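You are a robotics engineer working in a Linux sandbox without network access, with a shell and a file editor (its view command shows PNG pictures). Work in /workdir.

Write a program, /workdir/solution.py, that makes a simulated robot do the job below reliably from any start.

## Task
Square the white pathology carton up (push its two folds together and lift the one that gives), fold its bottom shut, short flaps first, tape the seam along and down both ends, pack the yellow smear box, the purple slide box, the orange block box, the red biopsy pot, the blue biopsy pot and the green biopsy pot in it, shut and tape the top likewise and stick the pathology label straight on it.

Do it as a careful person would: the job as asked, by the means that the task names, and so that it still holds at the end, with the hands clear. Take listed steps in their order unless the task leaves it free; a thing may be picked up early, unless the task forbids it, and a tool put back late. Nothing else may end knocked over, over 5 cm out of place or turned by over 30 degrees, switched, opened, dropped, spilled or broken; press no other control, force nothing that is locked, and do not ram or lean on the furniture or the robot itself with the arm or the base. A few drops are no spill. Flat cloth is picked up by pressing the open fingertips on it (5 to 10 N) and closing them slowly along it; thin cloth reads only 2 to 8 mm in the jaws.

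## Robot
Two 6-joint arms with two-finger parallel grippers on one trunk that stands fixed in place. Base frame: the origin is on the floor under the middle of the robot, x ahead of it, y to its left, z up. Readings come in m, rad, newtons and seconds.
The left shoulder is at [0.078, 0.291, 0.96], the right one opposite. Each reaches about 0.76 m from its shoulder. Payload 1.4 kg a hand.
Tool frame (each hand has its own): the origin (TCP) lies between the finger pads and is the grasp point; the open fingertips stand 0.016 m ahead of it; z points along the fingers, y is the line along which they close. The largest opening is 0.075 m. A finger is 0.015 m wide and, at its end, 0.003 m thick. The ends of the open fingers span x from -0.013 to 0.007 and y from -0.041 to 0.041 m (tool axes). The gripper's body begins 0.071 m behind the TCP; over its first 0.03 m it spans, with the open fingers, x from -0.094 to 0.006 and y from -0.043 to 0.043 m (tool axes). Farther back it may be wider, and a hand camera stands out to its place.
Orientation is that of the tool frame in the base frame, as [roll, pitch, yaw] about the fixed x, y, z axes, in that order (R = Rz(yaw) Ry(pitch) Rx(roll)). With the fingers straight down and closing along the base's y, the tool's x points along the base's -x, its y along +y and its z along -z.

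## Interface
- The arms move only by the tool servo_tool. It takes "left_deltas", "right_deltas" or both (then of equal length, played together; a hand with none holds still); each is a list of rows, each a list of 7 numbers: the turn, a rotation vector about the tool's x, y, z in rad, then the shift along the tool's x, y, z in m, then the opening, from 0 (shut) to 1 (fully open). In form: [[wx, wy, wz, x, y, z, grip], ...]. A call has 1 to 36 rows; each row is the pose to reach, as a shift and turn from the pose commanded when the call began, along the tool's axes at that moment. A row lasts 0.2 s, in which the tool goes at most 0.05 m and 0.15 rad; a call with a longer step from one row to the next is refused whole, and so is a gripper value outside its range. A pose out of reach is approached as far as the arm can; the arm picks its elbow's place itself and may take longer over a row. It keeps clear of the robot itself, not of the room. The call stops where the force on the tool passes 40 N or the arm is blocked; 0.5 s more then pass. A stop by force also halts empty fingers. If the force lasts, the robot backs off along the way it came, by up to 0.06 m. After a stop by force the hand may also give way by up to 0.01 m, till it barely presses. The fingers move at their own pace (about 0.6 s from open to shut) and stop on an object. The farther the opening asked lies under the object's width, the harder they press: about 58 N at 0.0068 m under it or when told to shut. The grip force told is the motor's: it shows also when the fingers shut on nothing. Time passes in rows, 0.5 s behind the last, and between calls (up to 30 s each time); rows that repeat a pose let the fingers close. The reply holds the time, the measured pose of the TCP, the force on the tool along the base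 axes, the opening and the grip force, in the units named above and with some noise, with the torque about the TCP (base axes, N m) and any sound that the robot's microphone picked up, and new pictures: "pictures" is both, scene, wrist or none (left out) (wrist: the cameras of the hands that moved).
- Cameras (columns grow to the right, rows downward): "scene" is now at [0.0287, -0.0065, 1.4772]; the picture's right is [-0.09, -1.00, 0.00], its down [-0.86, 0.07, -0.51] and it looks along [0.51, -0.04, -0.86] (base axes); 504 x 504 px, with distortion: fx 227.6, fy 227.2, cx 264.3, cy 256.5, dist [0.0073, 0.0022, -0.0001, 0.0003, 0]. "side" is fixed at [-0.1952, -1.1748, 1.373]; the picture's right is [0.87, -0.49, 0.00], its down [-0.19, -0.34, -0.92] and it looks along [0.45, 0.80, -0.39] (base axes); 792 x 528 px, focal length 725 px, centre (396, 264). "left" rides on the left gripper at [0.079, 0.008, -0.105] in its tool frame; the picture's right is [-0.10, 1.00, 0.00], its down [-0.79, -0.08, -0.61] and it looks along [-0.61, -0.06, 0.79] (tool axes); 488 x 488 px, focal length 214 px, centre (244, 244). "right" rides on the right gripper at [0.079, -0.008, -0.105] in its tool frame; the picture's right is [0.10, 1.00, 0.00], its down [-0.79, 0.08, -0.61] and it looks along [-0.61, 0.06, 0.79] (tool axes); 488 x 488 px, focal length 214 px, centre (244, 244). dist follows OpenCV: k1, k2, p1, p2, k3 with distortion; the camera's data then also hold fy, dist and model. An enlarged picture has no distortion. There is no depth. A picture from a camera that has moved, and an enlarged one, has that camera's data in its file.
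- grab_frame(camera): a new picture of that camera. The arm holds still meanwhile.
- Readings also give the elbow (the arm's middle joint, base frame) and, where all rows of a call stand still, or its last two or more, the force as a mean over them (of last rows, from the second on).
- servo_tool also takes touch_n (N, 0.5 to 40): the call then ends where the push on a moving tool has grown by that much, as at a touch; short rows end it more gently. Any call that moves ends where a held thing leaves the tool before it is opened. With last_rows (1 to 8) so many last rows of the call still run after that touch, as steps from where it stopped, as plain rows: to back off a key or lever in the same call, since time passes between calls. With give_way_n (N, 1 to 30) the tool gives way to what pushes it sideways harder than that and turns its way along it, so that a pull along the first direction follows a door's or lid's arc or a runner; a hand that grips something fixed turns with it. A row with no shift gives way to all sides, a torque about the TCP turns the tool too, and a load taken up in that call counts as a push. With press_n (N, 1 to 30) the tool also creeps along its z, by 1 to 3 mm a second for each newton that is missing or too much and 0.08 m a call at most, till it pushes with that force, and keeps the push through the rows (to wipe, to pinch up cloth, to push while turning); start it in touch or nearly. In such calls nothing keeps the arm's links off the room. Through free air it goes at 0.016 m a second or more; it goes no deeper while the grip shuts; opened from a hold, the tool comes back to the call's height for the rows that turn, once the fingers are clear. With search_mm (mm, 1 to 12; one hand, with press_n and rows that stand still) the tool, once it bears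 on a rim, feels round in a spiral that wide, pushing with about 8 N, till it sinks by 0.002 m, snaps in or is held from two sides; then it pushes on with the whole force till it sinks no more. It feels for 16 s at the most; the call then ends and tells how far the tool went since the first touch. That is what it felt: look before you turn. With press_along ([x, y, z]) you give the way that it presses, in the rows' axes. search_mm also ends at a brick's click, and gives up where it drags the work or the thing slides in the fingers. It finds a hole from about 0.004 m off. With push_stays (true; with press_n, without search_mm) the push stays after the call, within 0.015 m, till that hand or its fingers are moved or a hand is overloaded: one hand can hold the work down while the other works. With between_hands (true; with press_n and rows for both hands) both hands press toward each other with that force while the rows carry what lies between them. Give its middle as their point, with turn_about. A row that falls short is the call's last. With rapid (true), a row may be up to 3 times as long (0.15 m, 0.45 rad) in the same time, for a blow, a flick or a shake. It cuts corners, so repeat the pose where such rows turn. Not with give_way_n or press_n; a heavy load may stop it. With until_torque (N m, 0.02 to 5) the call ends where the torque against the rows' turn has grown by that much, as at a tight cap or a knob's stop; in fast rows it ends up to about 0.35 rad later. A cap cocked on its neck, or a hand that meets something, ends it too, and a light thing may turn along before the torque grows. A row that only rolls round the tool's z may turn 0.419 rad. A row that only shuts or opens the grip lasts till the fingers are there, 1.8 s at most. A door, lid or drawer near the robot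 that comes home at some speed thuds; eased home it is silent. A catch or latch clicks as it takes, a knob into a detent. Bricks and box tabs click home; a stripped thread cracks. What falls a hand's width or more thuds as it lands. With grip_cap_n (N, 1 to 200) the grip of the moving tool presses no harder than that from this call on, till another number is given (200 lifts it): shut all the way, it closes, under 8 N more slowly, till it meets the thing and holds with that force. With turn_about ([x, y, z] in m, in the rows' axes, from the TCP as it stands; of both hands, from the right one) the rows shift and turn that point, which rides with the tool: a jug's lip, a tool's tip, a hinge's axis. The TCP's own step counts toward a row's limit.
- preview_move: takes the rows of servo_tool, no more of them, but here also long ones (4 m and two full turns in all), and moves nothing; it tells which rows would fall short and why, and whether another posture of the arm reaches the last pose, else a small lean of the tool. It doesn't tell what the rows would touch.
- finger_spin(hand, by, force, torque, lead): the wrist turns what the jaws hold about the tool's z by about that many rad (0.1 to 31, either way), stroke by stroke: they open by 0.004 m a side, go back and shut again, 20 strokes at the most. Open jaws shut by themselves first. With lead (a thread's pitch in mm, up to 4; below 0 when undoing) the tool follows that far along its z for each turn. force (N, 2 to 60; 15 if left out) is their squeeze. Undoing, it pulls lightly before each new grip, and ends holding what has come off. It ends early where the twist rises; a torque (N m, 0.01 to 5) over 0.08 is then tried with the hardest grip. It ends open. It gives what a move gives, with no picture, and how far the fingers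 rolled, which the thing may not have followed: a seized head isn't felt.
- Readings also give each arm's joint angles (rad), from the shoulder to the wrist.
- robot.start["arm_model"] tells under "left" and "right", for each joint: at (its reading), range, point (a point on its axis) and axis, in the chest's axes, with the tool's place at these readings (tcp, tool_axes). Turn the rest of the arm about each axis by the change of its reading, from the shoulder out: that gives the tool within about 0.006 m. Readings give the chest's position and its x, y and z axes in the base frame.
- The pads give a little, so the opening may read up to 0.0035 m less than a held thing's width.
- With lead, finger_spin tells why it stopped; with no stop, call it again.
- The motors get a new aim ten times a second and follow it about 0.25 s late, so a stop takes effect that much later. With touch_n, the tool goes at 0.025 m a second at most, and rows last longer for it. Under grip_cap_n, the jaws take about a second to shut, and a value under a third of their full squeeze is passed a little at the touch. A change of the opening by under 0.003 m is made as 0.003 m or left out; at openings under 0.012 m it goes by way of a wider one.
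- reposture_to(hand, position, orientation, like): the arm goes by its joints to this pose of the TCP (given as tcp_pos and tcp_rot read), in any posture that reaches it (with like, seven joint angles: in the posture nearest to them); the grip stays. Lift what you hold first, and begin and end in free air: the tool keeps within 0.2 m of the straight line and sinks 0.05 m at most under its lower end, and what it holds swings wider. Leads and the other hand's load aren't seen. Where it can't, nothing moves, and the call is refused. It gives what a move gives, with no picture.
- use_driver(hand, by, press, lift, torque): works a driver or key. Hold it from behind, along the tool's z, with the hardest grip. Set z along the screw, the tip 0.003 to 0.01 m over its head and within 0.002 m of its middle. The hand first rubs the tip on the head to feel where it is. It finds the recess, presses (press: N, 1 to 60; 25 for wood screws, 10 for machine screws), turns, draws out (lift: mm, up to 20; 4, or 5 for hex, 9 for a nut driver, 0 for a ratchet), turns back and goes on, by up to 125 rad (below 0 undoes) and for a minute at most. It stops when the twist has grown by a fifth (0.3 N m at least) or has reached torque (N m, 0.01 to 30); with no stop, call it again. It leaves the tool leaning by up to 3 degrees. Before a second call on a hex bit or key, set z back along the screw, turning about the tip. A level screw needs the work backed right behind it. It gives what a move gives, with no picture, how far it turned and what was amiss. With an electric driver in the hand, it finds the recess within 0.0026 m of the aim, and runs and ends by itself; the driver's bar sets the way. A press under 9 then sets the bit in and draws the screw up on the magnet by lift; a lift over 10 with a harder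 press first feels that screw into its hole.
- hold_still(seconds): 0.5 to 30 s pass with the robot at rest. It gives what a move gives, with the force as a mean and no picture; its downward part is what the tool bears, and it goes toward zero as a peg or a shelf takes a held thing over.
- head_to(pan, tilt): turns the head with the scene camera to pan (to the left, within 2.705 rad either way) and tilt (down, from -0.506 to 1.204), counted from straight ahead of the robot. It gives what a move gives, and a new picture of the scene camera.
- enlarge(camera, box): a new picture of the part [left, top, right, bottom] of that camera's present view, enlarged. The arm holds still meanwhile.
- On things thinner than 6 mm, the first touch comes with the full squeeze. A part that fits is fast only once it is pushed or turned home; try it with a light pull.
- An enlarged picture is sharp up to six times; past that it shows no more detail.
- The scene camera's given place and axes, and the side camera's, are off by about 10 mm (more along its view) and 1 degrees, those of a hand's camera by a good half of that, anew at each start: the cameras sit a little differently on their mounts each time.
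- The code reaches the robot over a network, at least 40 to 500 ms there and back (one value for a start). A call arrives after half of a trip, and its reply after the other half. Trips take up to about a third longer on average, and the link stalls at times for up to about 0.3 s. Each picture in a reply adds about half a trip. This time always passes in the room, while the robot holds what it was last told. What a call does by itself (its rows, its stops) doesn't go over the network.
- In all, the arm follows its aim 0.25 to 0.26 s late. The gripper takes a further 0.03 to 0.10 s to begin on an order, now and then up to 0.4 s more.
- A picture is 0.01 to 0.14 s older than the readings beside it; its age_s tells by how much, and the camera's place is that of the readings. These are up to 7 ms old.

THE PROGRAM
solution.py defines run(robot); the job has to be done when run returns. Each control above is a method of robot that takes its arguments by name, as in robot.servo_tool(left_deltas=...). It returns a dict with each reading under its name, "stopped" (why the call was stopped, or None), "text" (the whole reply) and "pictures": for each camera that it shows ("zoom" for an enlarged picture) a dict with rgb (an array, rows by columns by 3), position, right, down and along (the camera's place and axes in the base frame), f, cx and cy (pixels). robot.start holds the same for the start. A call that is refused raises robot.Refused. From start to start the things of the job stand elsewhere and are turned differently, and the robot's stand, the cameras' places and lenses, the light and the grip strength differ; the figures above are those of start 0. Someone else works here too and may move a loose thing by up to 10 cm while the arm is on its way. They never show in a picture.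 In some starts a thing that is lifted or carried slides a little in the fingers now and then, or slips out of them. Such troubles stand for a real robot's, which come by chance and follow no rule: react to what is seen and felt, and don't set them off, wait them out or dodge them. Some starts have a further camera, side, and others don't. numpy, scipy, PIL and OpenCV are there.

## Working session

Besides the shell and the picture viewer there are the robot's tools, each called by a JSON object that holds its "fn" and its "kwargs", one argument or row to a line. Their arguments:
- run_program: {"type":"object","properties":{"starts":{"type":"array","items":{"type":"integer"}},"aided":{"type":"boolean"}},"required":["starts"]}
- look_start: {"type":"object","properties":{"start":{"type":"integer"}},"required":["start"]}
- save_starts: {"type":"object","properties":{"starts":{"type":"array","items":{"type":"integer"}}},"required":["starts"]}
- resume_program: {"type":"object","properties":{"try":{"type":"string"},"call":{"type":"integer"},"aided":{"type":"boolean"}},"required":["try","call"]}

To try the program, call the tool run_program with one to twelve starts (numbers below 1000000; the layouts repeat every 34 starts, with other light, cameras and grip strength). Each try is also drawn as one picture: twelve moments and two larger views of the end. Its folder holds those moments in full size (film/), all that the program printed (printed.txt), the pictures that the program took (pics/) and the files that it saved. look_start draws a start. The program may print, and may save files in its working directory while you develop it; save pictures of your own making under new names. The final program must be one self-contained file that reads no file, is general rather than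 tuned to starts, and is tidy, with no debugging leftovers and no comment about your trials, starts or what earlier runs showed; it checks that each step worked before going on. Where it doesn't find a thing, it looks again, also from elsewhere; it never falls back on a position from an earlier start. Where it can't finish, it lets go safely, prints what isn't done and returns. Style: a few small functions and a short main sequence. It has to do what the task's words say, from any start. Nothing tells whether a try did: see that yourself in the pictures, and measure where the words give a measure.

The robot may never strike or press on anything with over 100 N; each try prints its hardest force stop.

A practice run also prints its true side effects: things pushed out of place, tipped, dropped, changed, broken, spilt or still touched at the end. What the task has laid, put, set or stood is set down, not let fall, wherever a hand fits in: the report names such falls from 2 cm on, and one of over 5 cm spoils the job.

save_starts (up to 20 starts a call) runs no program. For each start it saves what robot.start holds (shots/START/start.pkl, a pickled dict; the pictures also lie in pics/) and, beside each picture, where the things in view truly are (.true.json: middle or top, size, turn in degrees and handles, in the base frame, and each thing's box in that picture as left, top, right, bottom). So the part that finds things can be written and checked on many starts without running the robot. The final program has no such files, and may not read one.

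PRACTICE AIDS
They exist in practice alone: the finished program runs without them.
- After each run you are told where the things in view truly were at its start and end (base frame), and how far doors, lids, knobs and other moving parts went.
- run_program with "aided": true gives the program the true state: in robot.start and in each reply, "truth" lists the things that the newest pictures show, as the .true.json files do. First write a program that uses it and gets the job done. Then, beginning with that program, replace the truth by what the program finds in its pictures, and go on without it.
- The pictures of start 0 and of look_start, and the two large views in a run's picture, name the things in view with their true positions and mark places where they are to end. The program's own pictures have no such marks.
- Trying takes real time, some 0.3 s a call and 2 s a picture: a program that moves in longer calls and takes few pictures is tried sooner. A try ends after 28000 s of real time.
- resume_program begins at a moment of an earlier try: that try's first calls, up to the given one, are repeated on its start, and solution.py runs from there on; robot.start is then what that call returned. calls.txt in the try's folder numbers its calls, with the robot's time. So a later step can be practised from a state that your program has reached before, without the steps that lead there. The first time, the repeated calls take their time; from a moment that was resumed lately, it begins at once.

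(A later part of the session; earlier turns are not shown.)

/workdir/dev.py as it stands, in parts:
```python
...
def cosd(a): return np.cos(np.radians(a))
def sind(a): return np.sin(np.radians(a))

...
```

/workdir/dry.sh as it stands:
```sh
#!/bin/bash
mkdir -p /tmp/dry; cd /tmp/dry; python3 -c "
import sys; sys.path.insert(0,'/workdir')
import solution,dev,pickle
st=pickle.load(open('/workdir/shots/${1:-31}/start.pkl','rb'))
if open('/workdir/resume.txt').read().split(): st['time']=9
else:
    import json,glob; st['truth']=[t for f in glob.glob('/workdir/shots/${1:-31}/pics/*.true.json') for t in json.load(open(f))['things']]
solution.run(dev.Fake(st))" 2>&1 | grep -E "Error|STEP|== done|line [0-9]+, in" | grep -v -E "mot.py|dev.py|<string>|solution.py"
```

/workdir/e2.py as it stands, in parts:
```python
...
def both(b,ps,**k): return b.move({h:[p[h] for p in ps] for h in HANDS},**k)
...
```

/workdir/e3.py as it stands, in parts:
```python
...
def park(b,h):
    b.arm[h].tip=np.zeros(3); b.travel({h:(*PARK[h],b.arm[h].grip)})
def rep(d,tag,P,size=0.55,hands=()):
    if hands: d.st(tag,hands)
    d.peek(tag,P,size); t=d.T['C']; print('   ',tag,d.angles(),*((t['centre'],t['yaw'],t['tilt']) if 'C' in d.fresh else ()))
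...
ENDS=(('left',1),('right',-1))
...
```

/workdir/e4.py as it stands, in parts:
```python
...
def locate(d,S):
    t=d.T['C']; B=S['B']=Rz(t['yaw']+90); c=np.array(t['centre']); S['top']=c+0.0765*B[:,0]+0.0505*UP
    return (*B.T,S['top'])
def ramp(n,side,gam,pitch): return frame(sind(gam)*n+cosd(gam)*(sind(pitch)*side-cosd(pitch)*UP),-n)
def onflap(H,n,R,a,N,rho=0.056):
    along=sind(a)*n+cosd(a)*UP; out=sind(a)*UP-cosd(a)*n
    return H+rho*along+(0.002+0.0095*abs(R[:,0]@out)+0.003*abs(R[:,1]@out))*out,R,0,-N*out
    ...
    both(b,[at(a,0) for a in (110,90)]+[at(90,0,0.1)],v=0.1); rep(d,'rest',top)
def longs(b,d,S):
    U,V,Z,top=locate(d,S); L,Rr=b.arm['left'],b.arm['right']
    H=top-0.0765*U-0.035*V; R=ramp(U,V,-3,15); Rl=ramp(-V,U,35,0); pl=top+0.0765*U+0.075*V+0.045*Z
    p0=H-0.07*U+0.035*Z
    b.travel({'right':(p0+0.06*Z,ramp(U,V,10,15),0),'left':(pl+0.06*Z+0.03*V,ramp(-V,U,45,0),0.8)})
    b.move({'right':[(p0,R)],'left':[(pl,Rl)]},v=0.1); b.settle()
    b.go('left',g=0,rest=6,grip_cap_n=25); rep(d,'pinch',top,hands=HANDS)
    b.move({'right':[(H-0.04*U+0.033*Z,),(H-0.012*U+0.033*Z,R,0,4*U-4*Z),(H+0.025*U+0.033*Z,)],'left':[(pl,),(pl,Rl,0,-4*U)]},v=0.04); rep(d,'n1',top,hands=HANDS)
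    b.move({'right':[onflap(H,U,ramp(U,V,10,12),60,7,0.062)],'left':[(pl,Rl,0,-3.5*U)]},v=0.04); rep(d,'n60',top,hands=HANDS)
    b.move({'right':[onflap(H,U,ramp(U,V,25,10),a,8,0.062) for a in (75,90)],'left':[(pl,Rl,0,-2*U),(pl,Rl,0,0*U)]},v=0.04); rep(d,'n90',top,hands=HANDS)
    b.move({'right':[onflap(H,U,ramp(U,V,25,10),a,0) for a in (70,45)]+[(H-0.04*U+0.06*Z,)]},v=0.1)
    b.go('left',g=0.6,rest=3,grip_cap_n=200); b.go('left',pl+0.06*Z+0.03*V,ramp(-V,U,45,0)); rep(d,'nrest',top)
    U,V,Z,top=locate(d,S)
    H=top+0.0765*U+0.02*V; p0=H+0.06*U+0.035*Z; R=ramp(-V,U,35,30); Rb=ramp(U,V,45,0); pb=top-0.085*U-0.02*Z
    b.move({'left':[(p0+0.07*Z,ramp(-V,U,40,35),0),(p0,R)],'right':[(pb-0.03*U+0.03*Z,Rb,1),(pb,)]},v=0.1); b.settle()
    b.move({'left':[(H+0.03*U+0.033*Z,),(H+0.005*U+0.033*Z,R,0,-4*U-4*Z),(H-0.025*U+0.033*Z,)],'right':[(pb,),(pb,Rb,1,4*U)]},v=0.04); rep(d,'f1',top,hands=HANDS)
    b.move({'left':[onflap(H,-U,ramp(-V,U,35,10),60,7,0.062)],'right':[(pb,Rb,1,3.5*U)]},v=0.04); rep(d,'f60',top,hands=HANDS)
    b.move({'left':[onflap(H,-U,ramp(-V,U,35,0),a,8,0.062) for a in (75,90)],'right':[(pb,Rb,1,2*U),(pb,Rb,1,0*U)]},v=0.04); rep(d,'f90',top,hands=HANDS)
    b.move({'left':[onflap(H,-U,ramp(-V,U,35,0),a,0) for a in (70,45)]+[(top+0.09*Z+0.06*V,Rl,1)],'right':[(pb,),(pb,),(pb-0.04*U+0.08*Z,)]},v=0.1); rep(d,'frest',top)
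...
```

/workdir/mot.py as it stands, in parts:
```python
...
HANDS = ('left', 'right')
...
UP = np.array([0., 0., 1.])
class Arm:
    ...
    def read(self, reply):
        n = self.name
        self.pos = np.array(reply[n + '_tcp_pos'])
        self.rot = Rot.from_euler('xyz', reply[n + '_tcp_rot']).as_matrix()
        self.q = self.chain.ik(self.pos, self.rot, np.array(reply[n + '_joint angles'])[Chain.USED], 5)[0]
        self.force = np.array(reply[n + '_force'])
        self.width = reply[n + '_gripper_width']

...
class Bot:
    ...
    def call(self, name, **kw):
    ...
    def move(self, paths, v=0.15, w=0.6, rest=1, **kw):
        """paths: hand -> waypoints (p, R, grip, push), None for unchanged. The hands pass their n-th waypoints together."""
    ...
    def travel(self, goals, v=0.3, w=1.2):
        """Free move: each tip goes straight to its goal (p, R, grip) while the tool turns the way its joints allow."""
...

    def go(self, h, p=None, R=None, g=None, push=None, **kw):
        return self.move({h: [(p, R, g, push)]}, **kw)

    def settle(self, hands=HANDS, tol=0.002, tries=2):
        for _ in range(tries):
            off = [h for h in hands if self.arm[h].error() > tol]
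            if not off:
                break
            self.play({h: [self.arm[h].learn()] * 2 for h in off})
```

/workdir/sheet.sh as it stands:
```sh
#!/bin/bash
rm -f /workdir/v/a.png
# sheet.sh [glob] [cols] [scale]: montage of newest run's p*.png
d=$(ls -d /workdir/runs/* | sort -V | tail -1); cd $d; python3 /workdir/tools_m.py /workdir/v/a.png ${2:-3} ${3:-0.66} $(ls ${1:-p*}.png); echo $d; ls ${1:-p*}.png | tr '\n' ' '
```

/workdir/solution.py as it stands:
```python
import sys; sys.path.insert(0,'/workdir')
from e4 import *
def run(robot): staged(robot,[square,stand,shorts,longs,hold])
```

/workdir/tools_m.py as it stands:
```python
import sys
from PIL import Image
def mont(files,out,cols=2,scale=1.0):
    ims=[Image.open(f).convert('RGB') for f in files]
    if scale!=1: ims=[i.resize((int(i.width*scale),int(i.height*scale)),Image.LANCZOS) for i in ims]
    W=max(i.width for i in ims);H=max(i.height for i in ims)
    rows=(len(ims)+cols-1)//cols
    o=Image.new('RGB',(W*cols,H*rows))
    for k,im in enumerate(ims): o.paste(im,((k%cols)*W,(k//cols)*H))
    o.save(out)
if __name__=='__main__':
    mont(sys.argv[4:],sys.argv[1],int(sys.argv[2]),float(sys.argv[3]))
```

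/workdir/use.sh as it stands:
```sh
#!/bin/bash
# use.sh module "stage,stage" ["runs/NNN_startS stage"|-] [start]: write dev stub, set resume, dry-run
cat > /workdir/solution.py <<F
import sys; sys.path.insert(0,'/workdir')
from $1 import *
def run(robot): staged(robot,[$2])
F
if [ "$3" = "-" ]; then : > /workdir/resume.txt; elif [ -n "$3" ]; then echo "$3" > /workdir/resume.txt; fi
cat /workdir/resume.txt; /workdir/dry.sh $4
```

{"fn": "resume_program", "kwargs": {
  "try": "runs/048_start31",
  "call": 75,
  "aided": true
}}

```text
start 31: the program ran to its end; ended at 207 s after 37 calls; force stops 0; side effects: lab carton left bottom is still touched; lab carton back bottom is still touched; picture: runs/049_start31/film.png
truly, at the start (base frame, m): white pathology carton middle [0.418, -0.034, 0.742], turned -77.0 degrees; yellow smear box middle [0.347, 0.215, 0.755], turned 24.0 degrees; white pathology carton inside top [0.375, -0.044, 0.818], turned -77.0 degrees; purple slide box middle [0.283, 0.373, 0.759], turned 25.0 degrees; orange block box middle [0.315, 0.294, 0.761], turned 18.0 degrees; red biopsy pot middle [0.371, 0.408, 0.765], turned 22.0 degrees; blue biopsy pot middle [0.403, 0.33, 0.765], turned 22.0 degrees; green biopsy pot middle [0.435, 0.251, 0.765], turned 22.0 degrees; pathology label middle [0.34, -0.571, 0.815], turned -72.0 degrees; specimen tray middle [0.352, 0.309, 0.746], turned 22.0 degrees; white pathology carton left bottom flap middle [0.328, -0.019, 0.748], turned to 0.0 degrees (shut 90.0, open 0.0); white pathology carton front bottom flap middle [0.332, -0.054, 0.742], turned to 0.0 degrees (shut 90.0, open 0.0); white pathology carton left wall middle [0.41, 0.0, 0.748], turned to 2.0 degrees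 (shut 90.0, open 0.0); white pathology carton back bottom flap middle [0.366, -0.2, 0.751], turned to 0.0 degrees (shut 90.0, open 0.0); white pathology carton back wall middle [0.453, -0.18, 0.751], turned to 178.0 degrees (shut 90.0, open 0.0); white pathology carton left top flap middle [0.493, 0.02, 0.748], turned to 0.0 degrees (shut 90.0, open 0.0)
truly, at the end (base frame, m): white pathology carton middle [0.285, -0.107, 0.875], turned -20.0 degrees; yellow smear box middle [0.347, 0.215, 0.755], turned 24.0 degrees; white pathology carton inside top [0.309, -0.033, 0.919], turned -20.0 degrees; purple slide box middle [0.283, 0.373, 0.759], turned 25.0 degrees; orange block box middle [0.315, 0.294, 0.761], turned 18.0 degrees; red biopsy pot middle [0.371, 0.408, 0.765], turned 22.0 degrees; blue biopsy pot middle [0.403, 0.33, 0.765], turned 22.0 degrees; green biopsy pot middle [0.435, 0.251, 0.765], turned 22.0 degrees; pathology label middle [0.34, -0.571, 0.815], turned -72.0 degrees; white pathology carton back bottom flap middle [0.34, 0.039, 0.962], turned to -0.7 degrees (shut 90.0, open 0.0); white pathology carton left bottom flap middle [0.241, -0.01, 0.901], turned to 113.0 degrees (shut 90.0, open 0.0); white pathology carton back wall middle [0.344, 0.035, 0.873], turned to 92.8 degrees (shut 90.0, open 0.0); white pathology carton left wall middle [0.21, 0.002, 0.867], turned to 87.2 degrees (shut 90.0, open 0.0); white pathology carton back top flap middle [0.349, 0.031, 0.785], turned to 0.7 degrees (shut 90.0, open 0.0); white pathology carton left top flap middle [0.215, -0.001, 0.782], turned to 0.0 degrees (shut 90.0, open 0.0); white pathology carton right bottom flap middle [0.383, -0.058, 0.938], turned to 71.4 degrees (shut 90.0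, open 0.0)
truly, parts that move: white pathology carton left bottom flap turns from 90 (shut) to 0 (open) degrees: 0 at the start, 0 to 138.2 on the way, 113 at the end; white pathology carton front bottom flap turns from 90 (shut) to 0 (open) degrees: 0 at the start, -1.5 to 10.4 on the way, 1.2 at the end; white pathology carton left wall turns from 90 (shut) to 0 (open) degrees: 2 at the start, 2 to 91.1 on the way, 87.2 at the end; white pathology carton back bottom flap turns from 90 (shut) to 0 (open) degrees: 0 at the start, -1.1 to 10.7 on the way, -0.7 at the end; white pathology carton back wall turns from 90 (shut) to 0 (open) degrees: 178 at the start, 88.9 to 178 on the way, 92.8 at the end; white pathology carton left top flap turns from 90 (shut) to 0 (open) degrees: 0 at the start, 0 to 0 on the way, 0 at the end; white pathology carton right bottom flap turns from 90 (shut) to 0 (open) degrees: -0 at the start, -0.7 to 132.7 on the way, 71.4 at the end; white pathology carton right wall turns from 90 (shut) to 0 (open) degrees: 86.2 at the start, 86.2 to 91.1 on the way, 87.6 at the end
pinch | l [451 86 965] e[2 -1 4] r[0 0 0] F[0 0 -1] | r [275 -94 951] e[-2 -1 0] r[0 0 0] F[0 0 0] 
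    pinch bbf=-1 bw=92 fbf=-1 lbf=76 lw=88 rbf=72 rw=88 [0.335, -0.041, 0.866] -68.0 90
n1 | l [460 98 964] e[11 11 3] r[3 -2 3] F[-5 -3 0] | r [357 -70 957] e[-9 -10 8] r[-1 2 -1] F[4 3 -8] 
    n1 bbf=5 bw=90 fbf=10 lbf=76 lw=90 rbf=72 rw=90 [0.37, -0.045, 0.87] -60.0 91
n60 | l [462 99 964] e[13 12 2] r[3 -2 4] F[-5 -3 0] | r [371 -69 952] e[-20 -18 0] r[-4 4 0] F[6 4 -8] 
    n60 bbf=6 bw=90 fbf=10 lbf=77 lw=90 rbf=72 rw=90 [0.374, -0.046, 0.871] -59.0 92
n90 | l [470 103 964] e[21 16 2] r[3 -3 5] F[-3 -3 1] | r [384 -60 930] e[-17 -12 7] r[-2 3 1] F[4 4 -16] 
    n90 bbf=5 bw=91 fbf=10 lbf=77 lw=89 rbf=72 rw=89 [0.382, -0.04, 0.866] -59.0 90
    nrest bbf=1 bw=92 fbf=1 lbf=76 lw=88 rbf=72 rw=88 [0.353, -0.043, 0.866] -64.0 90
f1 | l [496 73 962] e[36 42 13] r[4 -5 5] F[-17 -8 1] | r [346 -49 896] e[1 -2 0] r[-1 -1 1] F[4 3 -1] 
    f1 bbf=10 bw=90 fbf=8 ftf=8 lbf=76 lw=90 rbf=72 [0.352, -0.052, 0.866] -57.0 90
f60 | l [481 70 944] e[44 49 -11] r[7 -6 5] F[-15 -9 1] | r [345 -50 896] e[0 -3 0] r[-2 0 1] F[4 3 -1] 
    f60 bbf=10 bw=90 fbf=9 ftf=8 lbf=76 lw=90 rbf=73 [0.351, -0.052, 0.866] -56.0 89
f90 | l [477 63 935] e[51 48 12] r[7 -9 6] F[-6 -9 -10] | r [343 -51 895] e[-3 -4 -1] r[-2 0 1] F[2 2 -2] 
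    f90 bbf=11 bw=90 fbf=9 ftf=10 lbf=76 lw=90 rbf=73 [0.349, -0.054, 0.865] -57.0 90
    frest bbf=9 bw=90 fbf=10 ftf=1 lbf=76 lw=90 rbf=74 [0.304, -0.061, 0.905] -48.0 82
== done longs call 102 t 191.2
h1 | l [301 50 953] e[-20 16 -28] r[5 6 -1] F[0 1 -1] 
    h1 bbf=-0 btf=-0 bw=92 fbf=1 lbf=76 lw=88 rbf=72 [0.302, -0.119, 0.867] -15.0 90
h2 | l [283 67 918] e[-37 32 -47] r[9 11 -1] F[0 1 -4] 
    h2 bbf=-1 btf=0 bw=92 lbf=97 ltf=0 lw=88 rbf=71 [0.292, -0.109, 0.873] -19.0 91
h3 | l [278 71 912] e[-43 36 -54] r[10 12 -1] F[-1 3 -8] 
    h3 bbf=-1 btf=1 bw=93 lbf=113 ltf=0 lw=87 rbf=71 [0.285, -0.107, 0.875] -20.0 91
== done hold call 112 t 206.4
```

```bash
cd /workdir; ./sheet.sh "p*" 4 0.42
```

```text
/workdir/runs/049_start31
p00_pinch.png p01_n1.png p02_n60.png p03_n90.png p04_nrest.png p05_f1.png p06_f60.png p07_f90.png p08_frest.png p09_h1.png p10_h2.png p11_h3.png 
```

View /workdir/v/a.png

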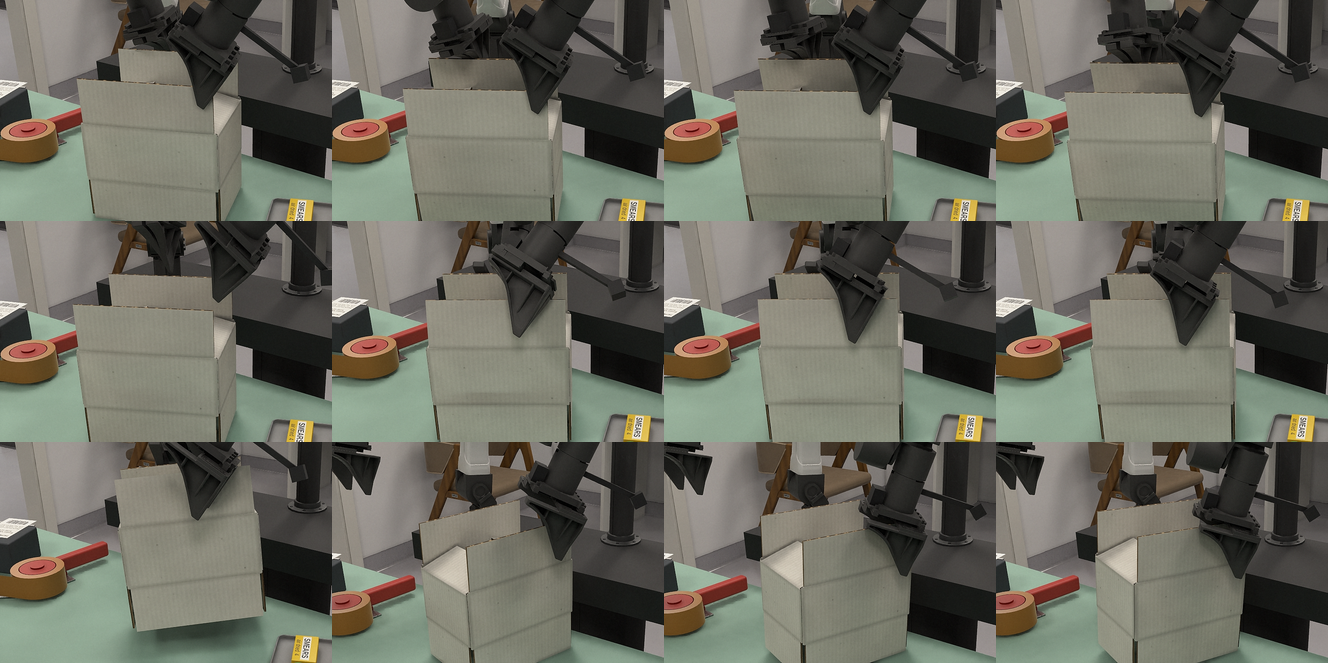

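```bash
cd /workdir
cat >> e4.py <<'E'
def over(b,d,S):
    U,V,Z,top=locate(d,S)
    def at(a,N,dz=0): return {h:onflap(top+0.012*U+s*0.1115*V+dz*Z,-s*V,ramp(-s*V,U,np.interp(a,[110,135,160],[38,32,19]),15),a,N,0.06) for h,s in ENDS}
    both(b,[at(70,0,0.02)]); b.settle()
    both(b,[at(a,N) for a,N in ((90,3),(105,4),(120,5),(135,6),(148,7),(160,8))],v=0.05,rest=3); rep(d,'over',top,hands=HANDS)
    both(b,[at(a,0) for a in (135,110,90,75)],v=0.1); rep(d,'rest',top)
    both(b,[at(a,N) for a,N in ((90,3),(105,4),(120,5),(135,6),(148,7),(160,11))],v=0.08,rest=25); rep(d,'over',top,hands=HANDS)
    both(b,[at(a,0) for a in (135,110,90)]+[at(90,0,0.1)],v=0.1); rep(d,'rest',top)
    b.call('hold_still',seconds=20); rep(d,'later',top)
E
./use.sh e4 square,stand,shorts,over "runs/048_start31 shorts"
```

```text
runs/048_start31 shorts
== done over call 86 t 143.9
```

{"fn": "resume_program", "kwargs": {
  "try": "runs/048_start31",
  "call": 75,
  "aided": true
}}

```text
start 31: the program ran to its end; ended at 191 s after 13 calls; force stops 0; side effects: none; picture: runs/050_start31/film.png
truly, at the start (base frame, m): white pathology carton middle [0.418, -0.034, 0.742], turned -77.0 degrees; yellow smear box middle [0.347, 0.215, 0.755], turned 24.0 degrees; white pathology carton inside top [0.375, -0.044, 0.818], turned -77.0 degrees; purple slide box middle [0.283, 0.373, 0.759], turned 25.0 degrees; orange block box middle [0.315, 0.294, 0.761], turned 18.0 degrees; red biopsy pot middle [0.371, 0.408, 0.765], turned 22.0 degrees; blue biopsy pot middle [0.403, 0.33, 0.765], turned 22.0 degrees; green biopsy pot middle [0.435, 0.251, 0.765], turned 22.0 degrees; pathology label middle [0.34, -0.571, 0.815], turned -72.0 degrees; specimen tray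 middle [0.352, 0.309, 0.746], turned 22.0 degrees; white pathology carton left bottom flap middle [0.328, -0.019, 0.748], turned to 0.0 degrees (shut 90.0, open 0.0); white pathology carton front bottom flap middle [0.332, -0.054, 0.742], turned to 0.0 degrees (shut 90.0, open 0.0); white pathology carton left wall middle [0.41, 0.0, 0.748], turned to 2.0 degrees (shut 90.0, open 0.0); white pathology carton back bottom flap middle [0.366, -0.2, 0.751], turned to 0.0 degrees (shut 90.0, open 0.0); white pathology carton back wall middle [0.453, -0.18, 0.751], turned to 178.0 degrees (shut 90.0, open 0.0); white pathology carton left top flap middle [0.493, 0.02, 0.748], turned to 0.0 degrees (shut 90.0, open 0.0)
truly, at the end (base frame, m): white pathology carton middle [0.333, -0.029, 0.866], turned -70.0 degrees; yellow smear box middle [0.347, 0.215, 0.755], turned 24.0 degrees; white pathology carton inside top [0.405, -0.003, 0.911], turned -70.0 degrees; purple slide box middle [0.283, 0.373, 0.759], turned 25.0 degrees; orange block box middle [0.315, 0.294, 0.761], turned 18.0 degrees; red biopsy pot middle [0.371, 0.408, 0.765], turned 22.0 degrees; blue biopsy pot middle [0.403, 0.33, 0.765], turned 22.0 degrees; green biopsy pot middle [0.435, 0.251, 0.765], turned 22.0 degrees; pathology label middle [0.34, -0.571, 0.815], turned -72.0 degrees; white pathology carton back bottom flap middle [0.48, 0.018, 0.955], turned to -1.1 degrees (shut 90.0, open 0.0); white pathology carton front bottom flap middle [0.332, -0.029, 0.955], turned to -1.4 degrees (shut 90.0, open 0.0); white pathology carton left bottom flap middle [0.379, 0.064, 0.903], turned to 105.6 degrees (shut 90.0, open 0.0); white pathology carton right bottom flap middle [0.433, -0.076,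 0.903], turned to 106.1 degrees (shut 90.0, open 0.0); white pathology carton left wall middle [0.368, 0.099, 0.866], turned to 87.3 degrees (shut 90.0, open 0.0); white pathology carton right wall middle [0.444, -0.111, 0.866], turned to 87.3 degrees (shut 90.0, open 0.0); white pathology carton back wall middle [0.479, 0.017, 0.866], turned to 92.7 degrees (shut 90.0, open 0.0)
truly, parts that move: white pathology carton left bottom flap turns from 90 (shut) to 0 (open) degrees: 0 at the start, 0 to 161.3 on the way, 105.6 at the end; white pathology carton front bottom flap turns from 90 (shut) to 0 (open) degrees: 0 at the start, -1.5 to 0 on the way, -1.4 at the end; white pathology carton left wall turns from 90 (shut) to 0 (open) degrees: 2 at the start, 2 to 87.5 on the way, 87.3 at the end; white pathology carton back bottom flap turns from 90 (shut) to 0 (open) degrees: 0 at the start, -1.1 to 0 on the way, -1.1 at the end; white pathology carton back wall turns from 90 (shut) to 0 (open) degrees: 178 at the start, 92.5 to 178 on the way, 92.7 at the end; white pathology carton left top flap turns from 90 (shut) to 0 (open) degrees: 0 at the start, 0 to 0 on the way, 0 at the end; white pathology carton right bottom flap turns from 90 (shut) to 0 (open) degrees: 71.6 at the start, 71.6 to 157.8 on the way, 106.1 at the end; white pathology carton right wall turns from 90 (shut) to 0 (open) degrees: 87.4 at the start, 87.3 to 87.5 on the way, 87.3 at the end
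over | l [388 70 871] e[1 0 7] r[0 0 0] F[-2 7 -5] | r [443 -86 868] e[2 -5 4] r[-1 1 -1] F[4 -6 -5] 
    over bw=92 lbf=161 ltf=0 lw=88 rbf=157 rtf=-0 rw=88 [0.333, -0.035, 0.866] -70.0 90
    rest bbf=-1 bw=93 fbf=-2 lbf=100 lw=87 rbf=100 rw=87 [0.333, -0.034, 0.866] -70.0 90
over | l [385 71 869] e[-2 2 4] r[0 0 0] F[-2 9 -7] | r [442 -87 868] e[0 -6 4] r[-2 0 -2] F[5 -9 -6] 
    over bw=92 lbf=161 ltf=0 lw=87 rbf=158 rtf=-0 rw=87 [0.335, -0.033, 0.866] -70.0 90
    rest bbf=-1 bw=93 fbf=-1 lbf=106 lw=87 rbf=106 rw=87 [0.333, -0.029, 0.866] -70.0 90
    later bbf=-1 bw=93 fbf=-1 lbf=106 lw=87 rbf=106 rw=87 [0.333, -0.029, 0.866] -70.0 90
== done over call 88 t 190.1
```

```bash
cd /workdir
./use.sh e4 square,stand,shorts,over,longs,hold "runs/050_start31 over"
```

```text
runs/050_start31 over
== done longs call 111 t 190.1
== done hold call 119 t 190.1
```

{"fn": "resume_program", "kwargs": {
  "try": "runs/050_start31",
  "call": 88,
  "aided": true
}}

```text
start 31: the program ran to its end; ended at 254 s after 37 calls; force stops 0; side effects: lab carton is still touched; lab carton left is still touched; lab carton back bottom is still touched; picture: runs/051_start31/film.png
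truly, at the start (base frame, m): white pathology carton middle [0.418, -0.034, 0.742], turned -77.0 degrees; yellow smear box middle [0.347, 0.215, 0.755], turned 24.0 degrees; white pathology carton inside top [0.375, -0.044, 0.818], turned -77.0 degrees; purple slide box middle [0.283, 0.373, 0.759], turned 25.0 degrees; orange block box middle [0.315, 0.294, 0.761], turned 18.0 degrees; red biopsy pot middle [0.371, 0.408, 0.765], turned 22.0 degrees; blue biopsy pot middle [0.403, 0.33, 0.765], turned 22.0 degrees; green biopsy pot middle [0.435, 0.251, 0.765], turned 22.0 degrees; pathology label middle [0.34, -0.571, 0.815], turned -72.0 degrees; specimen tray middle [0.352, 0.309, 0.746], turned 22.0 degrees; white pathology carton left bottom flap middle [0.328, -0.019, 0.748], turned to 0.0 degrees (shut 90.0, open 0.0); white pathology carton front bottom flap middle [0.332, -0.054, 0.742], turned to 0.0 degrees (shut 90.0, open 0.0); white pathology carton left wall middle [0.41, 0.0, 0.748], turned to 2.0 degrees (shut 90.0, open 0.0); white pathology carton back bottom flap middle [0.366, -0.2, 0.751], turned to 0.0 degrees (shut 90.0, open 0.0); white pathology carton back wall middle [0.453, -0.18, 0.751], turned to 178.0 degrees (shut 90.0, open 0.0); white pathology carton left top flap middle [0.493, 0.02, 0.748], turned to 0.0 degrees (shut 90.0, open 0.0)
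truly, at the end (base frame, m): white pathology carton middle [0.227, -0.058, 0.869], turned -52.0 degrees; yellow smear box middle [0.347, 0.215, 0.755], turned 24.0 degrees; white pathology carton inside top [0.287, -0.009, 0.914], turned -52.0 degrees; purple slide box middle [0.283, 0.373, 0.759], turned 25.0 degrees; orange block box middle [0.315, 0.294, 0.761], turned 18.0 degrees; red biopsy pot middle [0.371, 0.408, 0.765], turned 22.0 degrees; blue biopsy pot middle [0.403, 0.33, 0.765], turned 22.0 degrees; green biopsy pot middle [0.435, 0.251, 0.765], turned 22.0 degrees; pathology label middle [0.34, -0.571, 0.815], turned -72.0 degrees; white pathology carton back wall middle [0.344, 0.042, 0.87], turned to 87.6 degrees (shut 90.0, open 0.0); white pathology carton back bottom flap middle [0.327, 0.032, 0.954], turned to 29.5 degrees (shut 90.0, open 0.0); white pathology carton left bottom flap middle [0.24, 0.052, 0.909], turned to 96.6 degrees (shut 90.0, open 0.0); white pathology carton left wall middle [0.217, 0.08, 0.866], turned to 92.4 degrees (shut 90.0, open 0.0); white pathology carton back top flap middle [0.347, 0.041, 0.781], turned to -1.5 degrees (shut 90.0, open 0.0); white pathology carton left top flap middle [0.219, 0.078, 0.781], turned to -0.2 degrees (shut 90.0, open 0.0); white pathology carton right bottom flap middle [0.329, -0.066, 0.916], turned to 94.5 degrees (shut 90.0, open 0.0)
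truly, parts that move: white pathology carton left bottom flap turns from 90 (shut) to 0 (open) degrees: 0 at the start, 0 to 161.3 on the way, 96.6 at the end; white pathology carton front bottom flap turns from 90 (shut) to 0 (open) degrees: 0 at the start, -1.5 to 40.2 on the way, 18.7 at the end; white pathology carton left wall turns from 90 (shut) to 0 (open) degrees: 2 at the start, 2 to 92.4 on the way, 92.4 at the end; white pathology carton back bottom flap turns from 90 (shut) to 0 (open) degrees: 0 at the start, -1.1 to 46.6 on the way, 29.5 at the end; white pathology carton back wall turns from 90 (shut) to 0 (open) degrees: 178 at the start, 87.6 to 178 on the way, 87.6 at the end; white pathology carton left top flap turns from 90 (shut) to 0 (open) degrees: 0 at the start, -0.2 to 0 on the way, -0.2 at the end; white pathology carton right bottom flap turns from 90 (shut) to 0 (open) degrees: 71.6 at the start, 71.6 to 157.8 on the way, 94.5 at the end; white pathology carton right wall turns from 90 (shut) to 0 (open) degrees: 87.4 at the start, 87.3 to 89.8 on the way, 87.4 at the end
pinch | l [453 92 963] e[2 -1 2] r[0 0 0] F[0 0 0] | r [281 -85 954] e[2 1 2] r[0 0 0] F[0 0 -1] 
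    pinch bbf=-1 bw=91 fbf=-1 lbf=98 lw=89 rbf=95 rw=89 [0.339, -0.038, 0.867] -68.0 90
n1 | l [455 92 962] e[3 -2 1] r[0 0 2] F[-4 -1 0] | r [373 -51 945] e[5 2 -5] r[0 -1 0] F[3 1 -2] 
    n1 bbf=4 bw=93 fbf=40 lbf=98 lw=87 rbf=95 rw=87 [0.35, -0.045, 0.877] -63.0 94
n60 | l [455 92 963] e[4 -2 1] r[0 0 2] F[-4 -1 0] | r [380 -57 945] e[-13 -13 -7] r[-3 3 0] F[5 3 -5] 
    n60 bbf=0 bw=90 fbf=35 lbf=98 lw=90 rbf=95 rw=90 [0.355, -0.048, 0.866] -63.0 90
n90 | l [466 97 963] e[15 3 1] r[1 -2 3] F[-2 0 2] | r [375 -61 915] e[-28 -20 -8] r[-4 7 1] F[4 3 -11] 
    n90 bbf=2 bw=90 fbf=28 lbf=98 lw=90 rbf=95 rw=90 [0.366, -0.042, 0.866] -63.0 90
    nrest bbf=0 bw=91 fbf=19 lbf=98 lw=89 rbf=95 rw=89 [0.357, -0.042, 0.866] -66.0 90
f1 | l [465 33 938] e[0 5 -12] r[1 1 0] F[-7 -1 0] | r [345 -51 891] e[-4 -5 -5] r[-1 1 0] F[5 3 0] 
    f1 bbf=47 bw=93 fbf=19 ftf=2 lbf=97 lw=87 rbf=95 [0.348, -0.048, 0.866] -61.0 88
f60 | l [459 39 932] e[16 21 -22] r[5 -1 3] F[-9 -3 1] | r [341 -56 887] e[-8 -10 -10] r[-3 2 0] F[5 3 0] 
    f60 bbf=32 bw=93 fbf=19 ftf=3 lbf=97 lw=87 rbf=95 [0.343, -0.051, 0.866] -58.0 90
f90 | l [462 39 929] e[30 26 5] r[5 -6 4] F[-4 -4 -9] | r [340 -57 885] e[-9 -11 -12] r[-3 3 0] F[2 2 0] 
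    f90 bbf=28 bw=93 fbf=19 ftf=3 lbf=97 lw=87 rbf=95 [0.342, -0.051, 0.866] -58.0 90
    frest bbf=27 bw=93 fbf=23 lbf=97 lw=87 rbf=95 rw=87 [0.292, -0.021, 0.862] -61.0 74
== done longs call 115 t 238.3
h1 | l [352 87 926] e[22 18 -11] r[5 -3 3] F[-7 -2 -1] 
    h1 bbf=24 btf=-1 bw=88 fbf=19 lbf=97 lw=92 rbf=94 [0.227, -0.058, 0.866] -53.0 90
h2 | l [341 103 893] e[11 34 -29] r[9 0 3] F[-8 -2 -4] 
    h2 bbf=29 btf=-1 bw=88 lbf=97 ltf=-0 lw=92 rbf=94 [0.226, -0.059, 0.867] -53.0 90
h3 | l [335 115 883] e[5 46 -40] r[12 1 4] F[-9 -2 -6] 
    h3 bbf=30 btf=-2 bw=88 lbf=97 ltf=-0 lw=92 rbf=94 [0.227, -0.058, 0.869] -52.0 90
== done hold call 125 t 253.5
```

```bash
cd /workdir; ./sheet.sh "p*" 4 0.42
```

```text
/workdir/runs/051_start31
p00_pinch.png p01_n1.png p02_n60.png p03_n90.png p04_nrest.png p05_f1.png p06_f60.png p07_f90.png p08_frest.png p09_h1.png p10_h2.png p11_h3.png 
```

View /workdir/v/a.png

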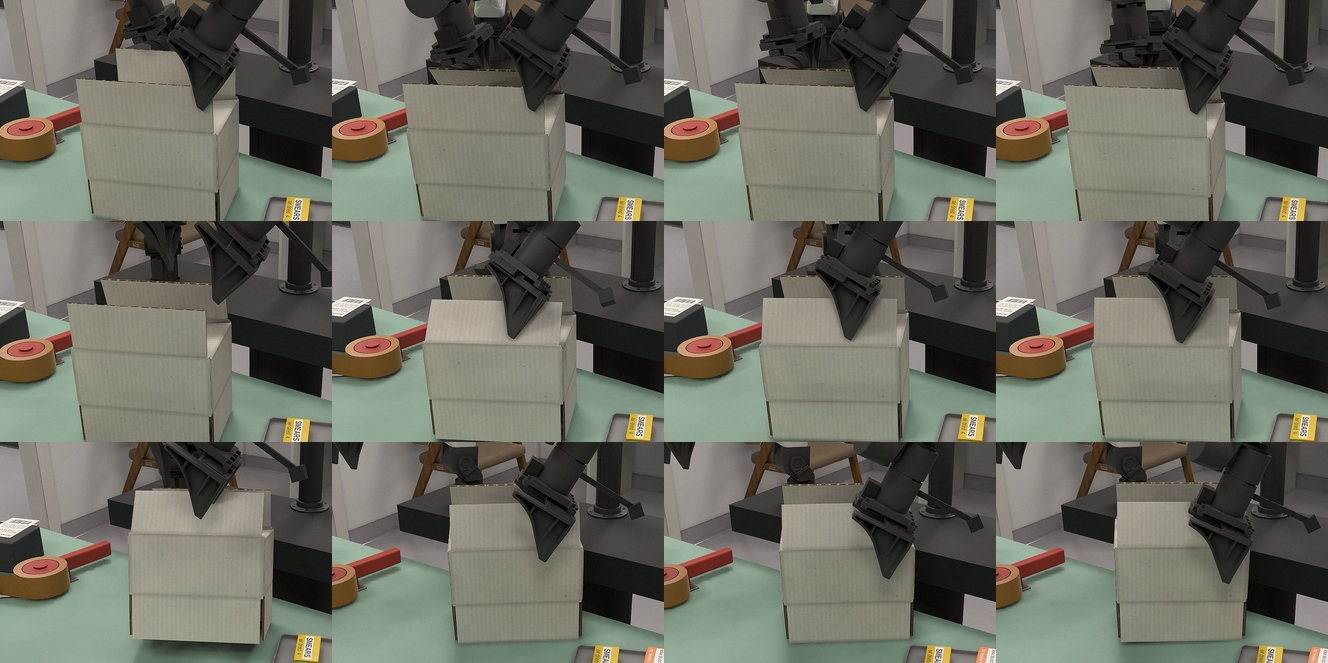

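```bash
cd /workdir
python3 - <<'E'
s=open('mot.py').read()
s=s.replace('''    def go(self, h,''','''    def track(self, paths, v=0.05, tol=0.004, most=8):
        """Like move, point by point: what the tips fall short by is added to their push, up to most newtons."""
        extra = {h: np.zeros(3) for h in paths}
        for k in range(max(map(len, paths.values()))):
            for _ in range(3):
                step = {h: way[min(k, len(way) - 1)] for h, way in paths.items()}
                self.move({h: [(p, R, g, push + extra[h])] for h, (p, R, g, push) in step.items()}, v=v, rest=0)
                off = {h: self.arm[h].goal - self.arm[h].at for h in paths}
                for h in paths:
                    e = extra[h] + 180 * off[h]
                    extra[h] = e * min(1, most / max(np.linalg.norm(e), 1e-9))
                if max(map(np.linalg.norm, off.values())) < tol:
                    break
        return max(map(np.linalg.norm, off.values()))

    def go(self, h,''')
open('mot.py','w').write(s)
s=open('e4.py').read()
i=s.index('def longs'); j=s.index('def over')
s=s[:i]+'''def arc(H,n,R,a,k=1.0,lift=0.019,rho=0.058):
    """tip on the flap's arc; before 30 deg the flap's edge bears on the finger's slope, lift further out"""
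    along=sind(a)*n+cosd(a)*UP; out=sind(a)*UP-cosd(a)*n
    gap=0.002+0.0095*abs(R[:,0]@out)+0.003*abs(R[:,1]@out)+lift*max(0,1-a/30)
    N=k*np.interp(a,[0,15,50,90,135,160],[0,1.8,3.4,4.5,5.5,7])
    return H+rho*along+gap*out,R,0,-N*out-N*max(0,1-a/30)*UP
def longs(b,d,S):
    U,V,Z,top=locate(d,S); L,Rr=b.arm['left'],b.arm['right']
    H=top-0.0765*U-0.02*V; Rl=ramp(-V,U,40,0); pl=top+0.0765*U+0.075*V+0.045*Z
    def near(a,k=1.5): return arc(H,U,ramp(U,V,np.interp(a,[15,60,90],[5,20,28]),10),a,k)
    p0,R=near(0)[:2]
    b.travel({'right':(p0-0.02*U+0.06*Z,ramp(U,V,15,15),0),'left':(pl+0.06*Z+0.03*V,ramp(-V,U,45,0),0.8)})
    b.move({'right':[(p0-0.015*U,R)],'left':[(pl,Rl)]},v=0.1); b.settle()
    b.go('left',g=0,rest=6,grip_cap_n=25)
    def hl(a): return pl,Rl,0,-(near(a)[3]@U)*U-4*Z
    for aa in ((0,15,30),(45,60),(75,90)):
        b.track({'right':[near(a) for a in aa],'left':[hl(a) for a in aa]}); rep(d,f'n{aa[-1]}',top,hands=HANDS)
    b.move({'right':[near(a,0) for a in (70,45)]+[(H-0.03*U+0.09*Z,)],'left':[(pl,Rl,0,0*Z)]},v=0.1)
    b.go('left',g=0.6,rest=3,grip_cap_n=200); b.go('left',pl+0.06*Z+0.03*V,ramp(-V,U,45,0)); rep(d,'nrest',top)
    U,V,Z,top=locate(d,S)
    H=top+0.0765*U+0.02*V; Rb=ramp(U,V,35,0); pb=top-0.088*U-0.018*Z
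    def far(a,k=1.5): return arc(H,-U,ramp(-V,U,38,np.interp(a,[15,60],[28,5])),a,k)
    p0,R=far(0)[:2]
    b.move({'left':[(p0+0.07*Z+0.02*U,ramp(-V,U,45,35),0),(p0+0.015*U,R)],'right':[(pb-0.03*U+0.03*Z,Rb,1),(pb,)]},v=0.1); b.settle()
    def hr(a): return pb,Rb,1,-(far(a)[3]@U)*U-1*Z
    for aa in ((0,15,30),(45,60),(75,90)):
        b.track({'left':[far(a) for a in aa],'right':[hr(a) for a in aa]}); rep(d,f'f{aa[-1]}',top,hands=HANDS)
    b.move({'left':[far(a,0) for a in (70,45)]+[(H-0.03*U+0.1*Z+0.03*V,)],'right':[(pb,Rb,1,0*U),(pb,),(pb-0.04*U+0.08*Z,)]},v=0.1); rep(d,'frest',top)
def hold(b,d,S):
    U,V,Z,top=locate(d,S); Rl=ramp(-V,U,38,0); p=top+0.06*V
    park(b,'right')
    b.move({'left':[(p+0.09*Z,Rl,1),(p+0.06*Z,)]}); b.settle(['left'])
    b.move({'left':[(p+0.04*Z,),(p+0.025*Z,Rl,0.9,-6*Z)]},v=0.04); rep(d,'h1',top,hands=['left'])
    b.move({'left':[(p+0.01*Z,Rl,0.7,-14*Z)]},v=0.04,rest=3); rep(d,'h2',top,hands=['left'])
    b.move({'left':[(p+0.01*Z,Rl,0.7,-20*Z)]},v=0.04,rest=3); rep(d,'h3',top,hands=['left'])
'''+s[j:]
open('e4.py','w').write(s)
E
./use.sh e4 square,stand,shorts,over,longs,hold "runs/050_start31 over"
```

```text
runs/050_start31 over
== done longs call 118 t 190.1
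== done hold call 126 t 190.1
```

{"fn": "resume_program", "kwargs": {
  "try": "runs/050_start31",
  "call": 88,
  "aided": true
}}

```text
start 31: the program ran to its end; ended at 279 s after 65 calls; force stops 0; side effects: lab carton back bottom is still touched; picture: runs/052_start31/film.png
truly, at the start (base frame, m): white pathology carton middle [0.418, -0.034, 0.742], turned -77.0 degrees; yellow smear box middle [0.347, 0.215, 0.755], turned 24.0 degrees; white pathology carton inside top [0.375, -0.044, 0.818], turned -77.0 degrees; purple slide box middle [0.283, 0.373, 0.759], turned 25.0 degrees; orange block box middle [0.315, 0.294, 0.761], turned 18.0 degrees; red biopsy pot middle [0.371, 0.408, 0.765], turned 22.0 degrees; blue biopsy pot middle [0.403, 0.33, 0.765], turned 22.0 degrees; green biopsy pot middle [0.435, 0.251, 0.765], turned 22.0 degrees; pathology label middle [0.34, -0.571, 0.815], turned -72.0 degrees; specimen tray middle [0.352, 0.309, 0.746], turned 22.0 degrees; white pathology carton left bottom flap middle [0.328, -0.019, 0.748], turned to 0.0 degrees (shut 90.0, open 0.0); white pathology carton front bottom flap middle [0.332, -0.054, 0.742], turned to 0.0 degrees (shut 90.0, open 0.0); white pathology carton left wall middle [0.41, 0.0, 0.748], turned to 2.0 degrees (shut 90.0, open 0.0); white pathology carton back bottom flap middle [0.366, -0.2, 0.751], turned to 0.0 degrees (shut 90.0, open 0.0); white pathology carton back wall middle [0.453, -0.18, 0.751], turned to 178.0 degrees (shut 90.0, open 0.0); white pathology carton left top flap middle [0.493, 0.02, 0.748], turned to 0.0 degrees (shut 90.0, open 0.0)
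truly, at the end (base frame, m): white pathology carton middle [0.342, -0.04, 0.866], turned -64.0 degrees; yellow smear box middle [0.347, 0.215, 0.755], turned 24.0 degrees; white pathology carton inside top [0.411, -0.006, 0.911], turned -64.0 degrees; purple slide box middle [0.283, 0.373, 0.759], turned 25.0 degrees; orange block box middle [0.315, 0.294, 0.761], turned 18.0 degrees; red biopsy pot middle [0.371, 0.408, 0.765], turned 22.0 degrees; blue biopsy pot middle [0.403, 0.33, 0.765], turned 22.0 degrees; green biopsy pot middle [0.435, 0.251, 0.765], turned 22.0 degrees; pathology label middle [0.34, -0.571, 0.815], turned -72.0 degrees; white pathology carton left bottom flap middle [0.378, 0.057, 0.908], turned to 97.4 degrees (shut 90.0, open 0.0); white pathology carton left wall middle [0.363, 0.092, 0.866], turned to 87.7 degrees (shut 90.0, open 0.0); white pathology carton back bottom flap middle [0.448, 0.006, 0.917], turned to 90.5 degrees (shut 90.0, open 0.0); white pathology carton front bottom flap middle [0.349, -0.037, 0.955], turned to 11.3 degrees (shut 90.0, open 0.0); white pathology carton back wall middle [0.482, 0.023, 0.866], turned to 92.3 degrees (shut 90.0, open 0.0); white pathology carton left top flap middle [0.363, 0.092, 0.782], turned to 0.0 degrees (shut 90.0, open 0.0); white pathology carton right bottom flap middle [0.446, -0.074, 0.91], turned to 95.1 degrees (shut 90.0, open 0.0)
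truly, parts that move: white pathology carton left bottom flap turns from 90 (shut) to 0 (open) degrees: 0 at the start, 0 to 105.6 on the way, 97.4 at the end; white pathology carton front bottom flap turns from 90 (shut) to 0 (open) degrees: 0 at the start, -1.4 to 25.7 on the way, 11.3 at the end; white pathology carton left wall turns from 90 (shut) to 0 (open) degrees: 2 at the start, 2 to 88.5 on the way, 87.7 at the end; white pathology carton back bottom flap turns from 90 (shut) to 0 (open) degrees: 0 at the start, -1.2 to 90.5 on the way, 90.5 at the end; white pathology carton back wall turns from 90 (shut) to 0 (open) degrees: 178 at the start, 91.5 to 178 on the way, 92.3 at the end; white pathology carton left top flap turns from 90 (shut) to 0 (open) degrees: 0 at the start, 0 to 0 on the way, 0 at the end; white pathology carton right bottom flap turns from 90 (shut) to 0 (open) degrees: 106.1 at the start, 95.1 to 106.1 on the way, 95.1 at the end; white pathology carton right wall turns from 90 (shut) to 0 (open) degrees: 87.3 at the start, 87.3 to 88 on the way, 87.4 at the end
n30 | l [452 95 958] e[1 1 -3] r[1 0 0] F[-2 -2 1] | r [359 -43 974] e[0 -2 2] r[0 0 0] F[4 2 -3] 
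    n30 bbf=2 bw=93 fbf=18 lbf=98 lw=87 rbf=95 rw=87 [0.341, -0.036, 0.873] -66.0 92
n60 | l [461 100 958] e[9 6 -4] r[2 -2 1] F[-8 -4 3] | r [384 -33 948] e[-1 -2 -1] r[-1 0 0] F[10 5 -5] 
    n60 bbf=4 bw=93 fbf=26 lbf=98 lw=87 rbf=95 rw=87 [0.371, -0.039, 0.867] -60.0 90
n90 | l [460 100 958] e[9 6 -4] r[2 -2 1] F[-9 -5 1] | r [374 -38 918] e[-20 -10 -6] r[-2 4 0] F[10 6 -8] 
    n90 bbf=4 bw=93 fbf=22 ftf=-1 lbf=98 lw=87 rbf=95 [0.372, -0.039, 0.866] -60.0 90
    nrest bbf=1 bw=92 fbf=11 lbf=97 lw=88 rbf=95 rw=88 [0.349, -0.033, 0.866] -66.0 90
f30 | l [460 40 969] e[2 2 -1] r[1 0 -1] F[-7 -1 0] | r [340 -38 897] e[2 -1 -1] r[0 0 0] F[1 2 1] 
    f30 bbf=27 bw=92 fbf=17 ftf=1 lbf=97 lw=88 rbf=95 [0.342, -0.037, 0.866] -64.0 90
f60 | l [440 29 952] e[1 1 -1] r[1 0 0] F[-7 -3 -6] | r [340 -38 897] e[2 -1 -1] r[0 0 0] F[0 1 1] 
    f60 bbf=54 bw=93 fbf=17 ftf=1 lbf=97 lw=87 rbf=95 [0.342, -0.037, 0.866] -64.0 90
f90 | l [431 25 925] e[4 1 0] r[0 -1 0] F[-5 -1 -8] | r [339 -38 897] e[1 0 -1] r[0 0 0] F[-2 0 1] 
    f90 bbf=90 bw=93 fbf=17 ftf=1 lbf=97 lw=87 rbf=95 [0.342, -0.037, 0.866] -64.0 90
    frest bbf=50 bw=93 fbf=11 ftf=1 lbf=97 lw=87 rbf=95 [0.347, -0.035, 0.866] -65.0 90
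== done longs call 143 t 263.5
h1 | l [387 50 937] e[-4 -2 -5] r[0 1 0] F[0 2 -4] 
    h1 bbf=78 bw=93 fbf=11 lbf=97 ltf=0 lw=87 rbf=95 [0.346, -0.037, 0.866] -64.0 90
h2 | l [386 52 924] e[-5 0 -3] r[1 1 0] F[0 1 -13] 
    h2 bbf=90 bw=92 fbf=11 lbf=97 ltf=0 lw=88 rbf=95 [0.342, -0.04, 0.866] -64.0 90
h3 | l [383 55 916] e[-8 3 -10] r[1 2 0] F[-1 2 -18] 
    h3 bbf=90 bw=92 fbf=11 lbf=97 ltf=0 lw=88 rbf=95 [0.342, -0.04, 0.866] -64.0 90
== done hold call 153 t 278.3
```

```bash
cd /workdir; ./sheet.sh "p*" 4 0.42
```

```text
/workdir/runs/052_start31
p00_n30.png p01_n60.png p02_n90.png p03_nrest.png p04_f30.png p05_f60.png p06_f90.png p07_frest.png p08_h1.png p09_h2.png p10_h3.png 
```

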